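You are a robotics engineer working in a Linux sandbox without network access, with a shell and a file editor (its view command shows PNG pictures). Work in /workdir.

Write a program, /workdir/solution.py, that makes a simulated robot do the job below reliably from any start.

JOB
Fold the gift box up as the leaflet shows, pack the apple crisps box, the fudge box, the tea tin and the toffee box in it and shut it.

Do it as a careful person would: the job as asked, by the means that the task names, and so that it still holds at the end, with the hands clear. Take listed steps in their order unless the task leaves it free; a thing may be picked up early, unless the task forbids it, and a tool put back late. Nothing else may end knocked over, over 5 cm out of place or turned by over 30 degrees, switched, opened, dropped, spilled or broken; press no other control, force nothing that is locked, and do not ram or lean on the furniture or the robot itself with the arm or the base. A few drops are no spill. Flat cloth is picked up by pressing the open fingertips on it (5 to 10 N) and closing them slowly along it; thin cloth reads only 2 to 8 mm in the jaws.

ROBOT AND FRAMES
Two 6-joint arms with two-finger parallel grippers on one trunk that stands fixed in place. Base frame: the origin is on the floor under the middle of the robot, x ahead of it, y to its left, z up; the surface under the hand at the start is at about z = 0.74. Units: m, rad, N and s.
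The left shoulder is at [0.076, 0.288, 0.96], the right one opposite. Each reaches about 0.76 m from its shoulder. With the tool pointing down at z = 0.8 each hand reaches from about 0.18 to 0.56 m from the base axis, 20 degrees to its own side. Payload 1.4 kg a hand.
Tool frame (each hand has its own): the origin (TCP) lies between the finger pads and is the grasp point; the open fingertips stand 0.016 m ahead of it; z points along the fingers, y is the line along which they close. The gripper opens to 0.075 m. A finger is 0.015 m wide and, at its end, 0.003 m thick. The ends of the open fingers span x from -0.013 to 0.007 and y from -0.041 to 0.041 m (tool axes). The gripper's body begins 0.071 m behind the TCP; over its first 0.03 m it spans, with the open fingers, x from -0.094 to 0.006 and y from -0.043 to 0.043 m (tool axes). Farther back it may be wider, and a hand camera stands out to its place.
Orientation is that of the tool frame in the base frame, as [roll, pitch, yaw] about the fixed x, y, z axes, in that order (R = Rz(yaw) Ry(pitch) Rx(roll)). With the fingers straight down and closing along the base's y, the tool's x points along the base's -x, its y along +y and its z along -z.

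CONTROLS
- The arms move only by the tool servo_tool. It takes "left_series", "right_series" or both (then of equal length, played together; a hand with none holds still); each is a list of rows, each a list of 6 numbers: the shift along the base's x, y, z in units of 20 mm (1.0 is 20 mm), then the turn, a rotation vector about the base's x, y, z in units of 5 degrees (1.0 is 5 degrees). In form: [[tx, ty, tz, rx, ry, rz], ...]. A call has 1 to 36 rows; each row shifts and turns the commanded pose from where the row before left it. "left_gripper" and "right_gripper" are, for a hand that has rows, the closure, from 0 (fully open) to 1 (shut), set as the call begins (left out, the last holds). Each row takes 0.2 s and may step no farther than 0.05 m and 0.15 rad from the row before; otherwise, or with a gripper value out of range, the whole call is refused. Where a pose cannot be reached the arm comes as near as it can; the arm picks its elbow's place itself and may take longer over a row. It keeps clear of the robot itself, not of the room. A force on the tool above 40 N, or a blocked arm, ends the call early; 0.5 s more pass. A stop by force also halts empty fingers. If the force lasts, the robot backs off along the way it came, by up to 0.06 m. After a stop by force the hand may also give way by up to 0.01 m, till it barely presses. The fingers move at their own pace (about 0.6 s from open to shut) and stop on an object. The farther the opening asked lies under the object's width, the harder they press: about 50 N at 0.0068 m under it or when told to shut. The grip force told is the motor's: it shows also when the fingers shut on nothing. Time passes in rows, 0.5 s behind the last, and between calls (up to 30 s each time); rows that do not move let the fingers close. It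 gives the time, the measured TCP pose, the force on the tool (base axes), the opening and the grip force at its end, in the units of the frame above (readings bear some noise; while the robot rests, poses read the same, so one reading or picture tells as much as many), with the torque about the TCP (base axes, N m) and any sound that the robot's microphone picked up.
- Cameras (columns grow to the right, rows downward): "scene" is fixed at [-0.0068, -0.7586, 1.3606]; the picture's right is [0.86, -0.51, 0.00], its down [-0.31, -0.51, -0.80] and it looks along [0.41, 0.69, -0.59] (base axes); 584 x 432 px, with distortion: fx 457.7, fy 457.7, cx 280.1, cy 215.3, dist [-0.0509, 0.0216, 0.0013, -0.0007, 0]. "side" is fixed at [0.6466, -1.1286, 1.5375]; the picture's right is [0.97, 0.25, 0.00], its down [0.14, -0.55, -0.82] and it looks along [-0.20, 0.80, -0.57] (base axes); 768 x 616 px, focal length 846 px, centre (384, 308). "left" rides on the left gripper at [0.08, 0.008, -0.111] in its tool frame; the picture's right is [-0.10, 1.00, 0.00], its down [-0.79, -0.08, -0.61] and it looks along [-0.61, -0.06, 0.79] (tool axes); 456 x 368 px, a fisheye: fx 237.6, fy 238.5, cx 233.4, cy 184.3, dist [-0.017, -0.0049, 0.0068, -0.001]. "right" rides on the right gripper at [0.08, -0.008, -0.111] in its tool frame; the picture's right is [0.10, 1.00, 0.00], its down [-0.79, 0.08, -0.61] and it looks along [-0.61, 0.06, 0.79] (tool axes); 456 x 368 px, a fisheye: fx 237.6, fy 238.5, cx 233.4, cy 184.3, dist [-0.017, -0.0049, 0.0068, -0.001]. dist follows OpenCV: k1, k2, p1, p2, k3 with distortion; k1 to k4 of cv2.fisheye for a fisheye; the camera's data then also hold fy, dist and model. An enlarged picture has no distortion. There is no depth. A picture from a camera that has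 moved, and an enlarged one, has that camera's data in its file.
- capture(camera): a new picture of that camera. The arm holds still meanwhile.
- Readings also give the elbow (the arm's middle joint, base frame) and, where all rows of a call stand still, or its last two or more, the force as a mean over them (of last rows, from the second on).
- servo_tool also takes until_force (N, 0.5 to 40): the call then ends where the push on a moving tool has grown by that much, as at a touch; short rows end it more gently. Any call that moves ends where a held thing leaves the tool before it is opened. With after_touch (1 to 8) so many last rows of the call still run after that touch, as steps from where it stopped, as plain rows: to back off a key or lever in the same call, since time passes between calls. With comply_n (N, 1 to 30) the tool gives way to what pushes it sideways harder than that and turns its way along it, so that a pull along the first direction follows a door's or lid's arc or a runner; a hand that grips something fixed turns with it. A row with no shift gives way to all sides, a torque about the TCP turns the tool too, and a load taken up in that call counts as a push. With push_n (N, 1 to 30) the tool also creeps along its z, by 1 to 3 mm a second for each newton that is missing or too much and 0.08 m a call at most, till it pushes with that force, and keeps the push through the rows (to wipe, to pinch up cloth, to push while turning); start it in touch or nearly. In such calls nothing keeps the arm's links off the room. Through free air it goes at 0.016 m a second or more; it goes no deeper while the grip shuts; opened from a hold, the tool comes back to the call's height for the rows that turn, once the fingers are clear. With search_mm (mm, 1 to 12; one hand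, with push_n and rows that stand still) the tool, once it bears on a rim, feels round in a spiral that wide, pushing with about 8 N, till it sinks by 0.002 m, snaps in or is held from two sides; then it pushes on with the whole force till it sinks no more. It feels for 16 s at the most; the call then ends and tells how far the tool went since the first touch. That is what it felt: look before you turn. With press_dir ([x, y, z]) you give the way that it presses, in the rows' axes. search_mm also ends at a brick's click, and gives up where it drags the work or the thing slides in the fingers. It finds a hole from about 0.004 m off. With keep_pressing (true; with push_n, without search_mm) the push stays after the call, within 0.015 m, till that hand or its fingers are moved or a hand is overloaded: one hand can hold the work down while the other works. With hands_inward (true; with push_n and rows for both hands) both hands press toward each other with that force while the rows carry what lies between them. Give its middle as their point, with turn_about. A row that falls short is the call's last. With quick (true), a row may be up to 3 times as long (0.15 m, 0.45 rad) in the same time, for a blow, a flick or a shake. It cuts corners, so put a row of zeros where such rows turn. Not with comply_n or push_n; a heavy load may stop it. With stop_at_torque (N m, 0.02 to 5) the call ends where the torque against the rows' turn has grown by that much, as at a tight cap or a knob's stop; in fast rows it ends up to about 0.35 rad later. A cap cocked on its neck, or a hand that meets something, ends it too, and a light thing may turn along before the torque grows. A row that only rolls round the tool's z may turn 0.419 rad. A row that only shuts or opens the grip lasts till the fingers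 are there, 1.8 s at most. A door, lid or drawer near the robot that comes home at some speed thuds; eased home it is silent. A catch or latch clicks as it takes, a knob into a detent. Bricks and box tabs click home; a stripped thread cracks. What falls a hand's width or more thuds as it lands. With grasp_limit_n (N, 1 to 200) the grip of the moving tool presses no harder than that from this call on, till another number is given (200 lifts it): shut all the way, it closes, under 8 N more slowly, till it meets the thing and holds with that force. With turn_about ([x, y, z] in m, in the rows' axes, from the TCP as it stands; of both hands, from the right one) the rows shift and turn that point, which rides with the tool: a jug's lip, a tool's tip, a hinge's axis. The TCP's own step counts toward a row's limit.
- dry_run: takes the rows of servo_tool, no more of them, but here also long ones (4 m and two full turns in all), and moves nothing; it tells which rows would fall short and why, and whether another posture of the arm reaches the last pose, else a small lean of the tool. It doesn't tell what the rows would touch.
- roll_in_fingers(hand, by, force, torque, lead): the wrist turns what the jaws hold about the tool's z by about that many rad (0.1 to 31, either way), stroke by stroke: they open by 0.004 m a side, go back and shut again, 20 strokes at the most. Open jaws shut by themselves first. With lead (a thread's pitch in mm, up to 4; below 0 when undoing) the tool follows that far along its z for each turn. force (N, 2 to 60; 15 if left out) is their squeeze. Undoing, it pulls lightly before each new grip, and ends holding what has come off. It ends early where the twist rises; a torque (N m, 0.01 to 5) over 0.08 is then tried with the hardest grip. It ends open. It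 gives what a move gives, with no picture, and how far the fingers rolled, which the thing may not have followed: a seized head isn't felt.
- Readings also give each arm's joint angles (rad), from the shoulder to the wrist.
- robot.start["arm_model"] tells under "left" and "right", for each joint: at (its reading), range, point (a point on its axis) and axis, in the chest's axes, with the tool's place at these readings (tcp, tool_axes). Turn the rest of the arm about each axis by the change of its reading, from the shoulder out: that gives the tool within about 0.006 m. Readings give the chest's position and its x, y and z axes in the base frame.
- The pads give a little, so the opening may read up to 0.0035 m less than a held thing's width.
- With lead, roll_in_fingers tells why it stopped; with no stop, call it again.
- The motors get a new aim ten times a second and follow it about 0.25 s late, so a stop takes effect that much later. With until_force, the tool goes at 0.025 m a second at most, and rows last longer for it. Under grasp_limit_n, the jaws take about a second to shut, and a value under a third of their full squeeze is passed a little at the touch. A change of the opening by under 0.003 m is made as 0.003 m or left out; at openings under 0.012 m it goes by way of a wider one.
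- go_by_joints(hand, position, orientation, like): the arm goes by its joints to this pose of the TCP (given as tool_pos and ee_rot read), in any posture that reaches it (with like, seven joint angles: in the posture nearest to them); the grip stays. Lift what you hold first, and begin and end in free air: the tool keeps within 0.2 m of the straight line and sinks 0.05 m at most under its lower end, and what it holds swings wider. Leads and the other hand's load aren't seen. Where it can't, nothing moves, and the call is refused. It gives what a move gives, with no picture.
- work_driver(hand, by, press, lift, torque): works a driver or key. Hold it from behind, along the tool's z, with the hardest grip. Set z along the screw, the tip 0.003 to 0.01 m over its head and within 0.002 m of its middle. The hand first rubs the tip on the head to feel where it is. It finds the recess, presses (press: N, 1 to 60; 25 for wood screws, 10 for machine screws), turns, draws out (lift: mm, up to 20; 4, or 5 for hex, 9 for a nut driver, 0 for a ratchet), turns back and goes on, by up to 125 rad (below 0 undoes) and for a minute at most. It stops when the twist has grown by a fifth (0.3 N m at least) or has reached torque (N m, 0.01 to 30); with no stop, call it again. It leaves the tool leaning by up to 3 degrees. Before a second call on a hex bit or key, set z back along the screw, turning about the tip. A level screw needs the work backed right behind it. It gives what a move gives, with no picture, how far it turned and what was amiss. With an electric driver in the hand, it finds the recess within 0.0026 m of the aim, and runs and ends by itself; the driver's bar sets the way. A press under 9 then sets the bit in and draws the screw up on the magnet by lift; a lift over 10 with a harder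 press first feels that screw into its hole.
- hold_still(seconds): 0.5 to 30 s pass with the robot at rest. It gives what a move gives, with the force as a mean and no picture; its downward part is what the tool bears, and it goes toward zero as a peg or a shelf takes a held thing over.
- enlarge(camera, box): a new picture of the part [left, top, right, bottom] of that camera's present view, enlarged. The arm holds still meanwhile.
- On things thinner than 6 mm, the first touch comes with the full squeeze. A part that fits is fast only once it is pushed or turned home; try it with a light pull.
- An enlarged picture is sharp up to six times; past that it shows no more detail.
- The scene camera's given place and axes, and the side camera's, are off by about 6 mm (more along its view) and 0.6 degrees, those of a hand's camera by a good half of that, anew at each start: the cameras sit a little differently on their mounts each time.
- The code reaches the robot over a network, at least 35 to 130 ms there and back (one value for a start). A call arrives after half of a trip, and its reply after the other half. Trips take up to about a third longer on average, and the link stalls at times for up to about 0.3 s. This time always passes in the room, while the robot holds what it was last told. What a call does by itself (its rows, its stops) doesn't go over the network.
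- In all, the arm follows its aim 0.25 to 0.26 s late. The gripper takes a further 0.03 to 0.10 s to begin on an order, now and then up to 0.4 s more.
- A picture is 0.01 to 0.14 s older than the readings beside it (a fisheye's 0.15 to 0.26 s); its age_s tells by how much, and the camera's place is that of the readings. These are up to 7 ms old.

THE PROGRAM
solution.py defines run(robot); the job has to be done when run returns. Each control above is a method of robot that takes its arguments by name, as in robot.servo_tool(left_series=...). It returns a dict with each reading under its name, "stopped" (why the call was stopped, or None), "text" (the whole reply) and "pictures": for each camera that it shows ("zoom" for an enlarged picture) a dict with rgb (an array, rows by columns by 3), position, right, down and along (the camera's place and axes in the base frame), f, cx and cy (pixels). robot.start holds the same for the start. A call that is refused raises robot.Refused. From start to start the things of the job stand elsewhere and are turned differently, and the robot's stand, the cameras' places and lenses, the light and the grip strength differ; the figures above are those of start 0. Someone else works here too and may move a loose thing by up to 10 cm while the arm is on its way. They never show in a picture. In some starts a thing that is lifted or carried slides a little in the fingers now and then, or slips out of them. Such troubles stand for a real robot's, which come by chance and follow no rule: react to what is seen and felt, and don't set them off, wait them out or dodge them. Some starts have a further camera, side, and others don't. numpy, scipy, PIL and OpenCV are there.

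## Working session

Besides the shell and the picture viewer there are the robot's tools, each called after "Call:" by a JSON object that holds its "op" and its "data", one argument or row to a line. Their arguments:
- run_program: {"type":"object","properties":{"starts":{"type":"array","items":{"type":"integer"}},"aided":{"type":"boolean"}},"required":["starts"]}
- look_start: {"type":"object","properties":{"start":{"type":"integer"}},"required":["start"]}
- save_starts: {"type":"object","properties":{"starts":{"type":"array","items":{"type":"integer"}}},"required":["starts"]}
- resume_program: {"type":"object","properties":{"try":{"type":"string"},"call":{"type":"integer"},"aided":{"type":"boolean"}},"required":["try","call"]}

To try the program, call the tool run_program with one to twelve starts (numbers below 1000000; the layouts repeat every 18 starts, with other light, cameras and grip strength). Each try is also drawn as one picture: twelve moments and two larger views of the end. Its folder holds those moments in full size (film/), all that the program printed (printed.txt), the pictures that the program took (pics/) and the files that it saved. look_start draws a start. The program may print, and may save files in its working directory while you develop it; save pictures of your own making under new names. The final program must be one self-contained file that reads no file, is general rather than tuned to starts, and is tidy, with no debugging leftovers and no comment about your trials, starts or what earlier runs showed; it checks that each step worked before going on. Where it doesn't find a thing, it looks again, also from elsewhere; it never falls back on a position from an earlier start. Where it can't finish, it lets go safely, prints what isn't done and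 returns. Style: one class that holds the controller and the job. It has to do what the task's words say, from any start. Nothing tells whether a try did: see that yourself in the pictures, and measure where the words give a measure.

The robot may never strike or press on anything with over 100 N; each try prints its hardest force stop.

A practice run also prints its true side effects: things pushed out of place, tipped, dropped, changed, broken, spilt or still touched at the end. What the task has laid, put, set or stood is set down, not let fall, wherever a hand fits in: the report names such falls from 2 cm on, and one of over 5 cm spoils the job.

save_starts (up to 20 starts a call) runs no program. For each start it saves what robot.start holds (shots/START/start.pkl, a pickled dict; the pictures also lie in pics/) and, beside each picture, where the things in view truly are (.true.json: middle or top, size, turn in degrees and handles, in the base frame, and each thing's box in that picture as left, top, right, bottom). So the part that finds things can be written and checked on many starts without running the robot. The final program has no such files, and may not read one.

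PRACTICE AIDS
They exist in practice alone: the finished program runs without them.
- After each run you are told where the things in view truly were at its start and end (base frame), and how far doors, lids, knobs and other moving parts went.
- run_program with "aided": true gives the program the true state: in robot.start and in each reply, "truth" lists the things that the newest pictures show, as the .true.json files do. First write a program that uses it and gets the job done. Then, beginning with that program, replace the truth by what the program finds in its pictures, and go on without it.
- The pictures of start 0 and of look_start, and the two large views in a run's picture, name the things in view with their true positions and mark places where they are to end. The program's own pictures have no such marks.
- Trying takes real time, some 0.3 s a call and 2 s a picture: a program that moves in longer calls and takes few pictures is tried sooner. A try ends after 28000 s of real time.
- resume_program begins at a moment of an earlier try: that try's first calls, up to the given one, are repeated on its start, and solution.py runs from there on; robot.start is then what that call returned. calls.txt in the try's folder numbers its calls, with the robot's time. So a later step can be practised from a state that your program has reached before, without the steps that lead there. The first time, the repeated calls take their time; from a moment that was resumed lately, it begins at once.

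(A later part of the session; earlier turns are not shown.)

View /tmp/m.png

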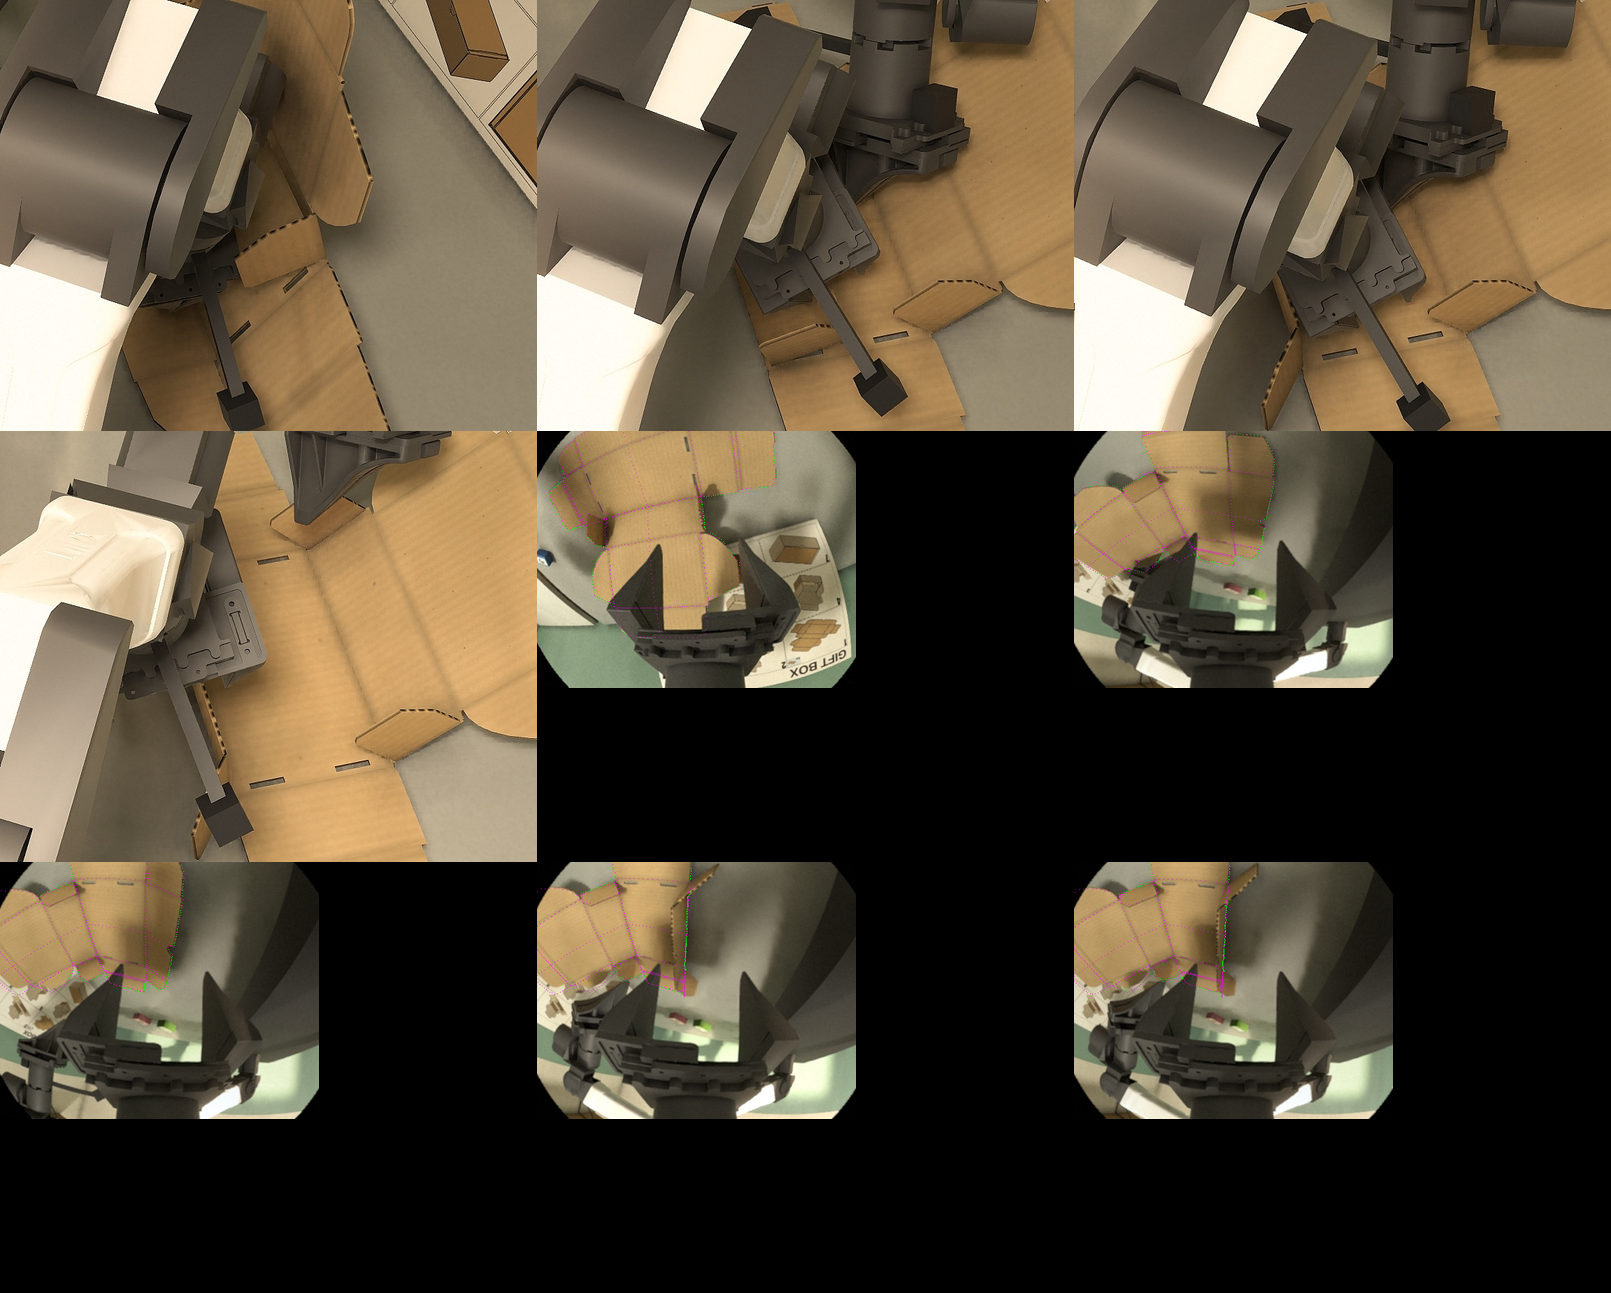

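```bash
cd /workdir; cat src/p5_walls.py; cat ALL
```

```text
    # ---------------------------------------------------------------- holding the box

    def within_reach(self, hand, point, body, back, left=0):
        """The orientation, leant toward the robot by as much as it takes to reach the point."""
        while back > -36 and self.room(hand, self.at(point, tilt(body, back, left)))[12] < 0.05:
            back -= 3
        return tilt(body, back, left)

    def hold(self, hand, point, orientation, force=(0, 0, -15), look=True):
        """Press the shut fingertips on the card."""
        self.approach(hand, backed(self.at(point, orientation), 125), FULL_GAP if look else 0)
        if look:
            self.locate(hand)
        pose = self.at(point, orientation)
        way = [backed(pose, 125), backed(pose, 10), pose, pose]
        self.move(hand, way + [self.loaded(hand, pose, force)] * 3, 0, squeeze=200)

    def unhold(self, hand):
        pose = self.pose(hand)
        self.move(hand, [pose, pose, backed(pose, 110)])

    # ---------------------------------------------------------------- back ears and back wall

    def crease_back_ear(self, hand):
        """Lift a flat ear by the friction of one pad on its edge, get under it and lay it right over."""
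        side, holder = SIDE[hand], OTHER[hand]
        hinge, out = np.array([87, EAR_CREASE * side, 0]), Y * side
        spot = [85, -49 * side, 4]
        self.hold(holder, spot, self.within_reach(holder, spot, 0, -10, -22 * side), look=False)
        tool = self.within_reach(hand, hinge + out * 40, 0, -8, 10 * side)
        pad = fingertip(tool, out, 45)
        self.approach(hand, self.at(hinge + out * 68 + Z * 110, tool, pad), FULL_GAP)
        self.locate(hand)

        def push(angle, radius, inward=0, onward=0, down=0):
            along, across = out * cos(angle) + Z * sin(angle), Z * cos(angle) - out * sin(angle)
            return self.press(hand, hinge + radius * along, turn(X, -side * max(0, angle - 100) / 12) @ tool,
                              onward * across - inward * along - Z * down, pad)

        self.move(hand, [shifted(push(0, 68), Z * 12)] * 2, 45, step=25)
        self.move(hand, [push(2, 68)] + [push(0, 68, down=6)] * 2 + [push(0, 58, down=3)] * 2
                  + [push(0, EAR_LENGTH, force, down=3.5) for force in (1.7, 3.3, 5, 5)])
        self.move(hand, [push(angle, EAR_LENGTH, 4, 1.5) for angle in range(0, 57, 4)], step=6)
        #D self.peek('ear up')
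        self.move(hand, [push(50, 62), push(30, 77), push(3, 71), push(5, EAR_LENGTH)], step=12)
        way = [push(angle, np.interp(angle, [0, 45], [EAR_LENGTH, 42]), 0, 0.5 + angle / 80)
               for angle in range(10, 161, 6)]
        self.move(hand, way + [push(168, 40, 0, 4)] + [push(171, 40, 0, 7)] * 3, step=10)
        #D self.peek('ear over')
        self.move(hand, [shifted(push(angle, 48), self.axes() @ out * 5) for angle in range(165, 60, -12)]
                  + [push(45, 90), push(60, 125)], step=20)
        self.folds['back ear', side] = 90
        self.unhold(holder)
        self.rest(holder)
        #D self.peek('ear free')

    def ear_pose(self, hand, wall, lean, aside=0):
        """The jaws round the hand's own back ear, with the back wall at that angle."""
        u, z = 34 * arc(wall) + 35 * arc(wall + 90)
        return self.at(BACK_CREASE + [u, (EAR_CREASE + aside) * SIDE[hand], z], tilt(0, lean))

    def ear_lean(self, hand, most):
        """The farthest lean toward the lid at which the hand can take its ear, clear of the wing."""
        wall = self.folds.get('back', 0)
        lean = min(most, 42 - 0.85 * wall)
        while lean > -30 and self.room(hand, self.ear_pose(hand, wall, lean)).min() < 0.02:
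            lean -= 3
        return lean

    def take_ear(self, hand, most=24):
        """Pinch the back ear, so that the wall turns as the tool does. Returns whether the ear is in the jaws."""
        pose = self.ear_pose(hand, self.folds.get('back', 0), self.ear_lean(hand, most))
        self.approach(hand, backed(pose, 100), FULL_GAP, height=135)
        self.locate(hand, loose=['back'] if self.folds.get('back') else [])
        wall, lean = self.folds.get('back', 0), self.ear_lean(hand, most)
        pose = self.ear_pose(hand, wall, lean)
        self.move(hand, [backed(pose, 70)] + [backed(pose, 35)] * 2, 46, step=25)
        self.settle(hand, pose)
        if 1.3 < self.grip(hand, 0, rows=4, squeeze=200) < 5:
            self.ears[hand] = wall, lean
            return True
        self.move(hand, [pose, pose, backed(pose, 70)], 46)
        return False

    def swing(self, hand, goal, place=None, press=2):
        """Turn the back wall by the pinched ear, and then slide the box to another place."""
        (start, lean), origin, way = self.ears[hand], self.box, []

        def pose(wall, force):
            held = self.ear_pose(hand, wall, lean + start - wall)
            moment = np.clip(wall / 60, 0, 0.25) - force * (BACK_CREASE - self.local(held[0]))[0] / 1000
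            return self.loaded(hand, held, -Z * force, -Y * moment * (goal >= start and force < 5))

        way += [pose(wall, 2) for wall in np.linspace(start, goal, int(abs(goal - start) / 6) + 2)]
        if place is not None:
            shift = place - origin
            for share in np.linspace(0, 1, int(max(np.linalg.norm(shift[:2]) / 13, abs(shift[2]) / 3)) + 2):
                self.box = origin + shift * share
                way.append(pose(goal, 1))
        self.require(self.move(hand, way + [pose(goal, press)] * 2), 'the back wall did not turn')
        self.ears[hand], self.folds['back'] = (goal, lean + start - goal), goal
        self.require(self.gap(hand) > 1.3, 'the back ear slipped out of the fingers')

    def leave_ear(self, hand):
        del self.ears[hand]
        pose = self.pose(hand)
        self.move(hand, [pose] * 2, step=20)
        self.grip(hand, 26, rows=1)
        self.move(hand, [shifted(backed(pose, 40), Z * 10), shifted(backed(pose, 80), Z * 40)], step=25)

    def stand_back_ear(self, hand):
        for _ in range(3):
            self.crease_back_ear(hand)
            if self.take_ear(hand, -8):
                return
        raise RuntimeError('a back ear could not be lifted')

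    def back_ears(self):
        """Stand both back ears up, and by the first of them pull the blank straight in front of the robot."""
        def strain(hand):
            return max(np.linalg.norm((self.world([87, v * SIDE[hand], 0]) - SHOULDER[who])[:2])
                       for who, v in ((hand, 150), (OTHER[hand], -50)))

        first = min(SIDE, key=strain)
        self.stand_back_ear(first)
        self.swing(first, 0, np.array([self.first_place[0] - 15, 0, 0]), press=1)
        self.leave_ear(first)
        self.locate(first)
        self.rest(first)
        self.stand_back_ear(OTHER[first])
        self.leave_ear(OTHER[first])

    def hand_over(self, hand):
        """Take the back wall by this hand's ear, and free the other hand."""
        self.require(self.take_ear(hand) or self.take_ear(hand), 'a back ear was missed')
        if OTHER[hand] in self.ears:
            self.leave_ear(OTHER[hand])

    def raise_wall(self, hand, place, press=2):
        """Bring the back wall upright by its ears, hand over hand. Returns the hand that holds it.

        As the lid rises it clears the leaflet, and the box moves out from the robot to its place."""
        for _ in range(6):
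            self.hand_over(hand)
            wall, lean = self.ears[hand]
            top = min(93, wall + lean + 44)
            if wall < 30:
                self.swing(hand, min(top, 36), np.minimum(place, [self.first_place[0] + 105, 0, 0]))
            self.swing(hand, top, place if top > 55 else None, press if top == 93 else 2)
            #D self.peek('stroke')
            if top == 93:
                return hand
            hand = OTHER[hand]
        raise RuntimeError('the back wall could not be raised')

    def back_wall(self):
        """Crease the back wall, so that it stays half up."""
        place = np.array([min(self.first_place[0] + 160, 424), -10, -10])
        hand = 'left' if self.tip('left')[1] < -self.tip('right')[1] else 'right'
        for _ in range(2):
            hand = self.raise_wall(hand, place)
            self.rest(OTHER[hand], height=130)
            self.swing(hand, 56)
            self.leave_ear(hand)
            self.folds['back'] = 44
            self.locate(hand, loose=['back'])
            if self.folds['back'] > 35:
                return self.rest(hand, height=130)
        raise RuntimeError('the back wall did not stay up')

    # ---------------------------------------------------------------- front wall and front ears

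    def crease_front(self):
        """Pin the front wall to the table and tip the rest of the box up by a back ear, so that the crease gives."""
        self.hand_over('left')
        self.hold('right', [-79, -45, 4], tilt(90, -12, -28), (0, 0, -17))
        held = self.pose('left')

        def tipped(angle, force):
            onward = Z * cos(angle) - X * sin(angle)
            return self.loaded('left', self.hinged(held, FRONT_CREASE, -Y, angle), force * onward)

        self.move('left', [tipped(angle, min(angle / 3, 3)) for angle in (*range(0, 66, 5), 65, 65)])
        #D self.peek('tipped'); self.tell('at', 'left')
        self.move('left', [tipped(angle, angle / 15 - 2) for angle in range(60, 29, -5)])
        self.unhold('right')
        self.move('left', [tipped(angle, -1) for angle in (*range(25, -1, -5), 0)])
        self.leave_ear('left')
        self.folds['front'] = 26

    def overfold(self):
        """While the left hand holds the floor, lay the front wall right over, so that it will stand upright."""
        tool, low = tilt(105, -22, -25), max(4, self.folds['front'] - 22)

        def push(angle, radius, force=0):
            along, onward = Z * sin(angle) - X * cos(angle), Z * cos(angle) + X * sin(angle)
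            return self.press('right', FRONT_CREASE - Y * 66 + radius * along, tool, force * onward,
                              fingertip(tool, -X, 40) + 5 * X)

        self.hold('left', [16, 2, 4], tilt(-55, 9, 35), (-3, 0, -22), look=False)
        self.approach('right', shifted(push(low, 72), Z * 45), 40)
        self.move('right', [push(low, 72)] * 2, step=20)
        self.move('right', [push(angle, np.interp(angle - low, [0, 55], [60, 48]),
                                 np.interp(angle, [15, 40, 120, 136, 168], [0, 3, 4.5, 5, 9]))
                            for angle in np.arange(low, 169, 7)]
                  + [push(176, 48, force) for force in (12, 15, 15, 15)], step=12)
        #D self.peek('overfolded'); self.tell('at', 'right')
        self.move('right', [push(angle, 48, max(0, angle - 95) / 7) for angle in range(170, 69, -10)]
                  + [shifted(push(65, 50), Z * 45)], step=20)
        self.unhold('left')
        self.folds.update({'front': 85, ('front ear', 1): -38, ('front ear', -1): -38})

    def front_wall(self):
        flat = [{'front': angle, ('front ear', 1): 0, ('front ear', -1): 0} for angle in (0, 30, 60)]
        for _ in range(3):
            if self.folds.get('front', 0) < 18:
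                self.crease_front()
            else:
                self.overfold()
            self.approach('right', self.at([-110, -85, 130], tilt(95, -10, -25)), FULL_GAP, height=110)
            self.locate('right', loose=['front'], maybe=flat)
            if self.folds['front'] > 80:
                return self.rest('right')
        raise RuntimeError('the front wall could not be raised')

    def tuck_front_ear(self, hand):
        """Sweep the ear round with one finger and squeeze it on to the front wall."""
        side = SIDE[hand]

        def push(angle, gap, force=1):
            tool = tilt(-90 * side, np.interp(angle, [-55, 30], [12, 0]), 22 * side)
            v, u = np.interp(angle, [90, 150], [43, 37]) * arc(angle)
            point = [u - 65 - 4 * max(0, cos(angle)), side * (EAR_CREASE + v), 43]
            onward = X * cos(angle) - Y * side * sin(angle)
            return self.press(hand, point, tool, force * (angle < 125) * onward, fingertip(tool, X, gap) - 9 * X)

        for _ in range(3):
            self.approach(hand, shifted(push(-55, 45, 0), Z * 80), FULL_GAP, height=120)
            self.locate(hand)
            self.move(hand, [shifted(push(-55, 45, 0), Z * 40)] * 2, 45, step=25)
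            self.move(hand, [push(-55, 45, 0)] * 2 + [push(angle, 45) for angle in range(-45, 106, 10)])
            self.move(hand, [push(120, 34), push(130, 34)], 34)
            self.move(hand, [push(150, 18), push(178, 3), push(178, 3)], 0, squeeze=200)
            doubled = 3.4 < self.gap(hand) < 12
            #D self.peek('tucked')
            self.move(hand, [shifted(push(130, 34, 0), Z * lift) for lift in (0, 20, 50)], 34)
            if doubled:
                self.folds['front ear', side] = 91
                return
        raise RuntimeError('a front ear could not be folded in')

    def front_ears(self):
        """Each hand folds its own front ear in, while the other holds the floor down."""
        for hand in 'right', 'left':
            side = SIDE[OTHER[hand]]
            self.hold(OTHER[hand], [0, 50 * side, 4], tilt(0, -20, 14 * side), (0, 0, -22), look=False)
            self.tuck_front_ear(hand)
            self.unhold(OTHER[hand])
'survey','clear_table','back_ears','back_wall','front_wall','front_ears','prepare_sides','roll_sides','pack_items','shut_lid'
```

```bash
cd /workdir; cat src/p0_head.py src/p1_arm.py src/p8_run.py
```

```text
"""Fold a die-cut gift box, pack four items in it and shut it.

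Lengths are in mm, forces in N, moments in N m and angles in degrees (joint angles in rad).
The world frame is the robot's base frame with z = 0 on the table. The box frame has its origin in
the middle of the box's floor, u toward the lid, v to the left and z up. A pose is a pair: the point
between the fingertips and the rotation matrix of the tool.
"""
import itertools

import cv2
import numpy as np
from scipy.ndimage import map_coordinates
from scipy.optimize import least_squares
from scipy.spatial.distance import cdist
from scipy.spatial.transform import Rotation

X, Y, Z = np.eye(3)
SIDE = {'left': 1, 'right': -1}
OTHER = {'left': 'right', 'right': 'left'}

# The robot. Points of the hand are given in the tool's axes, from between the fingertips.
TABLE = np.array([0, 0, 740.0])
TCP_TO_TIP = 16.0
FULL_GAP = 75.0
SHOULDER = {hand: np.array([60, 300.0 * side, 220]) for hand, side in SIDE.items()}
UPPER_ARM, FOREARM, WRIST_LINK = 264.0, 252.3, 74.0
WRIST = np.array([-44.4, 0, -182.0])
PALM_EDGE = np.array([6, 0, -83.0])
HULL = np.array([[x, y * side, z] for side in (-1, 1) for x, y, z in
                 ((102, 26, -116), (102, 26, -156), (-95, 62, -76), (7, 62, -76), (0, 40, 0))])
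JOINT_LOW = np.array([-2.58, -1.535, 0.0, -1.294, -1.535, -2.059])
JOINT_HIGH = np.array([2.58, 2.059, 2.81, 1.776, 1.535, 2.059])
JOINT_STIFFNESS = np.array([80, 80, 80, 10, 10, 10.0])
# Expected size of an arm's errors: joint zeros, base shift and turn, camera shift and turn.
ARM_ERRORS = np.array([0.02, 0.02, 0.02, 0.05, 0.05, 0.05, 12, 12, 6, 0.01, 0.01, 0.01,
                       2.5, 2.5, 2.5, 0.007, 0.007, 0.007])
SCENE_ERRORS = np.array([6, 6, 6, 0.008, 0.008, 0.008])
# From where the left hand looks at the blank to calibrate itself: the angles of tilt(), height, and u aimed at.
CALIBRATION_POSES = (
    (55, -20, 30, 100, 40), (45, 5, 10, 150, 60), (20, -25, 35, 160, 90), (0, -30, -10, 160, 120),
    (0, 5, 0, 100, 40), (-20, 0, 50, 120, 40), (-40, -40, 10, 120, 130), (-60, 12, 28, 100, 20),
    (-70, -15, 0, 170, 80), (-85, 10, 45, 100, 20), (-95, -35, 30, 150, 110), (-110, -10, 10, 110, 40),
)

# The blank's left half: name -> (parent, point of the crease, axis that folds it up, outline).
CARD = 3.0
PANELS = {
    'floor': (None, None, None, [(-61.5, 0), (-61.5, 103), (61.5, 103), (61.5, 0)]),
    'front': ('floor', (-61.5, 0), Y, [(-113.5, 0), (-116.5, 7), (-123.5, 10), (-123.5, 100), (-61.5, 100),
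                                       (-61.5, 0)]),
    'back': ('floor', (61.5, 0), -Y, [(61.5, 0), (61.5, 100), (124.7, 100), (124.7, 0)]),
    'lid': ('back', (124.7, 0), -Y, [(124.7, 0), (124.7, 92.5), (244.1, 92.5), (244.1, 0)]),
    'flap': ('lid', (244.1, 0), -Y, [(244.1, 0), (244.1, 87), (280, 87), (294, 81), (300, 67), (300, 0)]),
    'wing': ('lid', (0, 92.5), X, [(127, 92.5), (130, 104), (138, 118), (155, 133), (178, 146), (218, 146),
                                   (235.5, 92.5)]),
    'front ear': ('front', (0, 100), X, [(-121.5, 100), (-120, 133), (-105.5, 156.5), (-68, 156.5), (-65, 153),
                                         (-65, 100)]),
    'back ear': ('back', (0, 100), X, [(121.5, 100), (120, 133), (105.5, 156.5), (68, 156.5), (65, 153),
                                       (65, 100)]),
    'outer': ('floor', (0, 103), X, [(-62.5, 103), (-62.5, 166.3), (62.5, 166.3), (62.5, 103)]),
    'ridge': ('outer', (0, 166.3), X, [(-58, 166.3), (-58, 173.1), (58, 173.1), (58, 166.3)]),
    'inner': ('ridge', (0, 173.1), X, [(-58, 173.1), (-55.7, 233.5), (-44, 233.5), (-42, 237), (-22, 237),
                                       (-20, 233.5), (20, 233.5), (22, 237), (42, 237), (44, 233.5),
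                                       (55.7, 233.5), (58, 173.1)]),
}
ACROSS = ('floor', 'front', 'back', 'lid', 'flap')
FRONT_CREASE = np.array([-61.5, 0, 1.5])
BACK_CREASE = np.array([61.5, 0, 1.5])
LID_CREASE = np.array([61.5, 0, 64.7])
SIDE_CREASE = np.array([103, 1.5])
EAR_CREASE, EAR_LENGTH, WALL_HEIGHT, LID_LENGTH = 100.0, 57.0, 63.3, 119.4
# Where the box is brought to, so that both hands reach its side walls: x, y and heading.
WORKPLACE = np.array([415.0, 0, 0])

# In packing order: name -> (length, width and height; range of hue in degrees; least saturation).
ITEMS = {
    'apple crisps box': ((70, 44, 30), (72, 118), 0.2),
    'fudge box': ((68, 42, 26), (325, 362), 0.15),
    'tea tin': ((62, 44, 32), (202, 232), 0.23),
    'toffee box': ((66, 40, 24), (14, 29), 0.4),
}
ITEM_SQUEEZE = 5
CUBE = np.array([[x, y, z] for x in (-0.5, 0.5) for y in (-0.5, 0.5) for z in (0, 1)])


def sin(angle):
    return np.sin(np.radians(angle))


def cos(angle):
    return np.cos(np.radians(angle))


def arc(angle):
    """The unit vector of a plane at this angle."""
    return np.array([cos(angle), sin(angle)])


def unit(vector):
    return np.asarray(vector, float) / np.linalg.norm(vector)


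def spin(vector):
    """The matrix of a rotation vector in rad."""
    x, y, z = vector
    size = np.sqrt(x * x + y * y + z * z) + 1e-12
    cross = np.array([[0, -z, y], [z, 0, -x], [-y, x, 0]]) / size
    return np.eye(3) + np.sin(size) * cross + (1 - np.cos(size)) * cross @ cross


def turn(axis, angle):
    return spin(np.radians(angle) * np.asarray(axis, float))


def between(first, second):
    """The rotation vector that leads from one orientation to another."""
    return Rotation.from_matrix(second @ first.T).as_rotvec()


def tilt(body=0, back=0, left=0):
    """Fingers down, the gripper's body toward that bearing, the top leant toward +u and then toward +v."""
    return turn(X, -left) @ turn(Y, back) @ turn(Z, body) @ np.diag([-1.0, 1, -1])


def fingertip(orientation, toward, gap):
    """The tip of the finger that lies toward a direction, as a point of the hand."""
    return Y * np.sign(orientation[:, 1] @ toward) * gap / 2


def shifted(pose, shift):
    return pose[0] + shift, pose[1]


def backed(pose, distance):
    """The pose drawn back along the fingers."""
    return pose[0] - pose[1][:, 2] * distance, pose[1]


def rim_points():
    """Points round each half panel: its number, the point, the edge's direction, and whether it is straight there."""
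    points = []
    for half, (*_, outline) in enumerate(2 * list(PANELS.values())):
        corners = np.c_[outline, np.zeros(len(outline))]
        for start, end in zip(corners, np.roll(corners, -1, axis=0)):
            length = np.linalg.norm(end - start)
            points += [(half, start + unit(end - start) * way, unit(end - start), 2 < way < length - 2)
                       for way in np.arange(0, length, 4)]
    return [np.array(column) for column in zip(*points)]


RIM_HALF, RIM, RIM_ALONG, RIM_STRAIGHT = rim_points()


class GiftBoxJob:
    """The controller of the two arms and the job that it does."""

    def __init__(self, robot):
        self.robot = robot
        self.reply = robot.start
        self.errors = {hand: np.zeros(18) for hand in SIDE}
        self.scene_error = np.zeros(6)
        self.command = {hand: self.reading(hand) for hand in SIDE}
        self.adrift = set(SIDE)
        self.clicks = 0
        self.box = np.zeros(3)
        self.first_place = np.zeros(3)
        self.folds = {}
        self.items = {}
        self.ears = {}
        self.anchor = None

    # ---------------------------------------------------------------- kinematics

    @staticmethod
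    def links(hand, joints):
        """The joints' places and axes, and the pose of the tool."""
        heading = spin(Z * joints[0])
        shoulder = SHOULDER[hand] + heading[:, 0] * 20
        elbow = shoulder + heading @ spin(Y * joints[1])[:, 2] * UPPER_ARM
        pitch = elbow + heading @ spin(Y * joints[1:3].sum())[:, 2] * FOREARM
        pitched = heading @ spin(Y * joints[1:4].sum())
        wrist = pitch + pitched[:, 2] * WRIST_LINK
        tool = pitched @ spin(X * joints[4]) @ spin(Z * joints[5])
        places = np.array([SHOULDER[hand], shoulder, elbow, pitch, wrist, wrist])
        axes = np.array([Z, heading[:, 1], heading[:, 1], heading[:, 1], pitched[:, 0], tool[:, 2]])
        return places, axes, (wrist - tool @ WRIST, tool)

    @staticmethod
    def solve(hand, pose):
        """The joint angles of a pose, and by how much the arm could stretch farther."""
        wrist = pose[0] + pose[1] @ WRIST - SHOULDER[hand]
        heading = np.arctan2(wrist[1], wrist[0])
        tool = spin(-Z * heading) @ pose[1]
        yaw = -np.arcsin(np.clip(tool[1, 2], -1, 1))
        pitch = np.arctan2(tool[0, 2], tool[2, 2]) % (2 * np.pi)
        rest = (spin(Y * pitch) @ spin(X * yaw)).T @ tool
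        out = np.hypot(*wrist[:2]) - 20 - WRIST_LINK * np.sin(pitch)
        up = wrist[2] - WRIST_LINK * np.cos(pitch)
        bend = (out ** 2 + up ** 2 - UPPER_ARM ** 2 - FOREARM ** 2) / (2 * UPPER_ARM * FOREARM)
        elbow = np.arccos(np.clip(bend, -1, 1))
        shoulder = np.arctan2(out, up) - np.arctan2(FOREARM * np.sin(elbow), UPPER_ARM + FOREARM * np.cos(elbow))
        joints = [heading, shoulder, elbow, pitch - shoulder - elbow, yaw, np.arctan2(rest[1, 0], rest[0, 0])]
        return np.array(joints), UPPER_ARM + FOREARM - np.hypot(out, up)

    def truly(self, hand, reading, errors=None):
        """Where the tool is when the motors read this pose."""
        errors = self.errors[hand] if errors is None else errors
        tip, tool = self.links(hand, self.solve(hand, reading)[0] + errors[:6])[2]
        base = spin(errors[9:12])
        return SHOULDER[hand] + base @ (tip - SHOULDER[hand]) + errors[6:9], base @ tool

    def motors(self, hand, pose):
        """What the motors read when the tool truly has this pose, and the stretch that is left."""
        errors = self.errors[hand]
        base = spin(errors[9:12]).T
        tip = SHOULDER[hand] + base @ (pose[0] - errors[6:9] - SHOULDER[hand])
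        joints, stretch = self.solve(hand, (tip, base @ pose[1]))
        return joints - errors[:6], stretch

    def room(self, hand, pose):
        """Margins to the joints' ends, the full stretch and the robot's stand; below zero is too near."""
        joints, stretch = self.motors(hand, pose)
        tip, tool = self.links(hand, joints)[2]
        hull = tip + HULL @ tool.T
        plate = np.maximum(hull[:, 0] - 195, hull[:, 2] - 120)
        column = np.linalg.norm((hull - SHOULDER[hand])[:, :2], axis=1) - 85
        ends = np.r_[joints - JOINT_LOW, JOINT_HIGH - joints] - 0.04
        return np.r_[ends, (stretch - 5) / 150, plate / 150, column / 150]

    def reachable(self, hand, pose):
        """The pose, leant about the fingertips by as little as the arm needs."""
        tip, tool = pose
        for _ in range(30):
            margins = self.room(hand, (tip, tool))
            short = margins < 0
            if not short.any():
                break
            slopes = np.array([(self.room(hand, (tip, spin(axis * 0.01) @ tool)) - margins)[short] / 0.01
                               for axis in (X, Y, Z)]).T
            lean = np.linalg.solve(slopes.T @ slopes + 0.02 * np.eye(3), slopes.T @ (0.004 - margins[short]))
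            tool = spin(lean * min(1, 0.05 / (np.linalg.norm(lean) + 1e-9))) @ tool
        return tip, tool

    # ---------------------------------------------------------------- poses in the box's frame

    def axes(self):
        return turn(Z, self.box[2])

    def world(self, point):
        return np.r_[self.box[:2], 0] + self.axes() @ np.asarray(point, float)

    def local(self, point):
        return self.axes().T @ (point - np.r_[self.box[:2], 0])

    def at(self, point, orientation, part=(0, 0, 0)):
        """The pose that puts a part of the hand on a point of the box's frame."""
        tool = self.axes() @ orientation
        return self.world(point) - tool @ np.asarray(part, float), tool

    def hinged(self, pose, point, axis, angle):
        """The pose swung about a line of the box's frame."""
        centre, swing = self.world(point), turn(self.axes() @ axis, angle)
        return centre + swing @ (pose[0] - centre), swing @ pose[1]

    def loaded(self, hand, pose, force, moment=(0, 0, 0), part=(0, 0, 0)):
        """The command at which the soft arm, held at the pose, exerts this force and moment."""
        pose = self.reachable(hand, pose)
        joints = self.solve(hand, pose)[0]
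        places, axes, _ = self.links(hand, joints)
        levers = (pose[0] + pose[1] @ np.asarray(part, float) - places) / 1000
        torques = np.cross(axes, levers) @ self.axes() @ force + axes @ self.axes() @ moment
        return self.links(hand, joints + torques / JOINT_STIFFNESS)[2]

    def press(self, hand, point, orientation, force, part=(0, 0, 0), moment=(0, 0, 0)):
        return self.loaded(hand, self.at(point, orientation, part), force, moment, part)

    # ---------------------------------------------------------------- readings and moves

    def reading(self, hand):
        tool = Rotation.from_euler('xyz', self.reply[hand + '_ee_rot']).as_matrix()
        return np.array(self.reply[hand + '_tool_pos']) * 1000 - TABLE + tool[:, 2] * TCP_TO_TIP, tool

    def pose(self, hand):
        return self.truly(hand, self.reading(hand))

    def aim(self, hand):
        return self.truly(hand, self.command[hand])

    def tip(self, hand, part=(0, 0, 0)):
        """Where a part of the hand is, in the box's frame."""
        tip, tool = self.pose(hand)
        return self.local(tip + tool @ np.asarray(part, float))

    def gap(self, hand):
        return self.reply[hand + '_opening'] * 1000

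    def rows(self, ways, step):
        """The hands' ways, kept abreast, as poses of the motors that lie one row apart."""
        last = {hand: self.aim(hand) for hand in ways}
        rows = {hand: [] for hand in ways}
        for index in range(max(map(len, ways.values()))):
            goal = {hand: way[min(index, len(way) - 1)] for hand, way in ways.items()}
            goal = {hand: self.reachable(hand, pose) for hand, pose in goal.items()}
            swing = {hand: between(last[hand][1], goal[hand][1]) for hand in ways}
            count = max(max(np.linalg.norm(goal[hand][0] - last[hand][0]) / step,
                            np.linalg.norm(swing[hand]) / 0.12, 1) for hand in ways)
            for share in np.linspace(0, 1, int(np.ceil(count)) + 1)[1:]:
                for hand, (tip, tool) in last.items():
                    pose = tip + (goal[hand][0] - tip) * share, spin(swing[hand] * share) @ tool
                    rows[hand].append(self.links(hand, self.motors(hand, pose)[0])[2])
            last = goal
        return rows

    def series(self, hand, poses):
        """Poses of the motors as rows of servo_tool."""
        chain = [backed(pose, TCP_TO_TIP) for pose in [self.command[hand]] + poses]
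        return [np.r_[(b[0] - a[0]) / 20, np.degrees(between(a[1], b[1])) / 5].tolist()
                for a, b in zip(chain, chain[1:])]

    def play(self, ways, gaps=None, step=15, squeeze=None):
        """Move the hands together through their poses. Returns whether they went all the way."""
        rows = self.rows(ways, step)
        options = {hand + '_gripper': float(1 - gap / FULL_GAP) for hand, gap in (gaps or {}).items()}
        if squeeze:
            options['grasp_limit_n'] = squeeze
        while any(rows.values()):
            before = dict(self.command)
            now = {hand: poses[:36] for hand, poses in rows.items()}
            options.update({hand + '_series': self.series(hand, poses) for hand, poses in now.items()})
            self.reply, options = self.robot.servo_tool(**options), {}
            self.clicks += self.reply['text'].count('click')
            self.adrift |= {hand for hand in rows if hand + ' hand out of reach' in self.reply['text']}
            stop = self.reply['stopped']
            if not stop:
                self.command.update({hand: poses[-1] for hand, poses in now.items()})
                rows = {hand: poses[36:] for hand, poses in rows.items()}
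                continue
            # A stop makes both commands the measured poses, so a hand that held still must press anew.
            self.command = {hand: self.reading(hand) for hand in SIDE}
            self.adrift.clear()
            rest = {hand: [self.truly(hand, before[hand])] for hand in SIDE if hand not in rows}
            if 'left the tool' not in stop:
                if rest:
                    self.play(rest)
                return False
            row = int(stop.split('row ')[1].split()[0])
            for hand, poses in rows.items():
                rest[hand] = [self.truly(hand, pose) for pose in poses[min(row, len(poses)) - 1:]]
            rows = self.rows(rest, step)
        return True

    def move(self, hand, way, gap=None, **options):
        return self.play({hand: way}, None if gap is None else {hand: gap}, **options)

    def grip(self, hand, gap, rows=3, **options):
        self.move(hand, [self.aim(hand)] * rows, gap, **options)
        return self.gap(hand)

    def sweep(self, hand, start, goal):
        """A straight way for the fingertips along which the tool turns as the joints do."""
        start, goal = self.reachable(hand, start), self.reachable(hand, goal)
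        first, last = self.solve(hand, start)[0], self.solve(hand, goal)[0]
        count = int(max(np.linalg.norm(goal[0] - start[0]) / 34, np.abs(last - first).max() / 0.115)) + 2
        return [(start[0] + (goal[0] - start[0]) * share, self.links(hand, first + (last - first) * share)[2][1])
                for share in np.linspace(0, 1, count)[1:-1]] + [goal]

    def travel(self, hand, *poses, gap=None):
        """Go through free air, with a short rest at each pose so that no corner is cut."""
        way, last = [], self.aim(hand)
        for pose in poses:
            way += self.sweep(hand, last, pose) + [pose]
            last = pose
        self.require(self.move(hand, way, gap, step=35), 'the %s hand met something on its way' % hand)
        if hand in self.adrift:
            self.realign(hand)

    def realign(self, hand):
        """Make the robot's commanded pose the one that is kept here again."""
        tcp, tool = backed(self.command[hand], TCP_TO_TIP)
        try:
            self.reply = self.robot.go_by_joints(hand=hand, position=((tcp + TABLE) / 1000).tolist(),
                                                 orientation=Rotation.from_matrix(tool).as_euler('xyz').tolist())
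        except self.robot.Refused:
            raise RuntimeError('the %s arm cannot get to where it has to work' % hand) from None
        self.adrift.discard(hand)

    def settle(self, hand, pose, gap=None):
        """Come to a pose in free air, and make up for what friction leaves of the way."""
        self.move(hand, [pose, pose], gap)
        for _ in range(2):
            miss = pose[0] - self.pose(hand)[0]
            if 1.5 < np.linalg.norm(miss) < 12:
                self.move(hand, [shifted(self.aim(hand), miss)])

    @staticmethod
    def require(condition, trouble):
        if not condition:
            raise RuntimeError(trouble)


    # ---------------------------------------------------------------- the job

    def withdraw(self):
        """Set down an item that is still held, open both hands and lift them clear."""
        for hand in SIDE:
            try:
                if 30 < self.gap(hand) < 60 and self.reply[hand + '_grip_force'] > 2:
                    tip, tool = self.pose(hand)
                    self.move(hand, [(tip * [1, 1, 0] + Z * 12, tool)], step=10)
                self.move(hand, [self.pose(hand)] * 3, min(self.gap(hand) + 20, FULL_GAP))
                self.move(hand, [self.raised(self.aim(hand), 150)])
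            except self.robot.Refused as refusal:
                print('The %s hand could not be drawn back: %s' % (hand, refusal))

    def run(self):
        steps = [('find the blank and the items', self.survey),
                 ('set the items aside', self.clear_table),
                 ('fold the back ears', self.back_ears),
                 ('fold the back wall', self.back_wall),
                 ('fold the front wall', self.front_wall),
                 ('fold the front ears', self.front_ears),
                 ('crease the side walls', self.prepare_sides),
                 ('roll and latch the side walls', self.roll_sides),
                 ('pack the items', self.pack_items),
                 ('shut the lid', self.shut_lid)]
        for index, (_, step) in enumerate(steps):
            try:
                step()
            except (RuntimeError, self.robot.Refused) as trouble:
                self.withdraw()
                print('Stopped: %s. Not done: %s.' % (trouble, ', '.join(what for what, _ in steps[index:])))
                return
        print('The box is folded, packed and shut.')


def run(robot):
    GiftBoxJob(robot).run()
```

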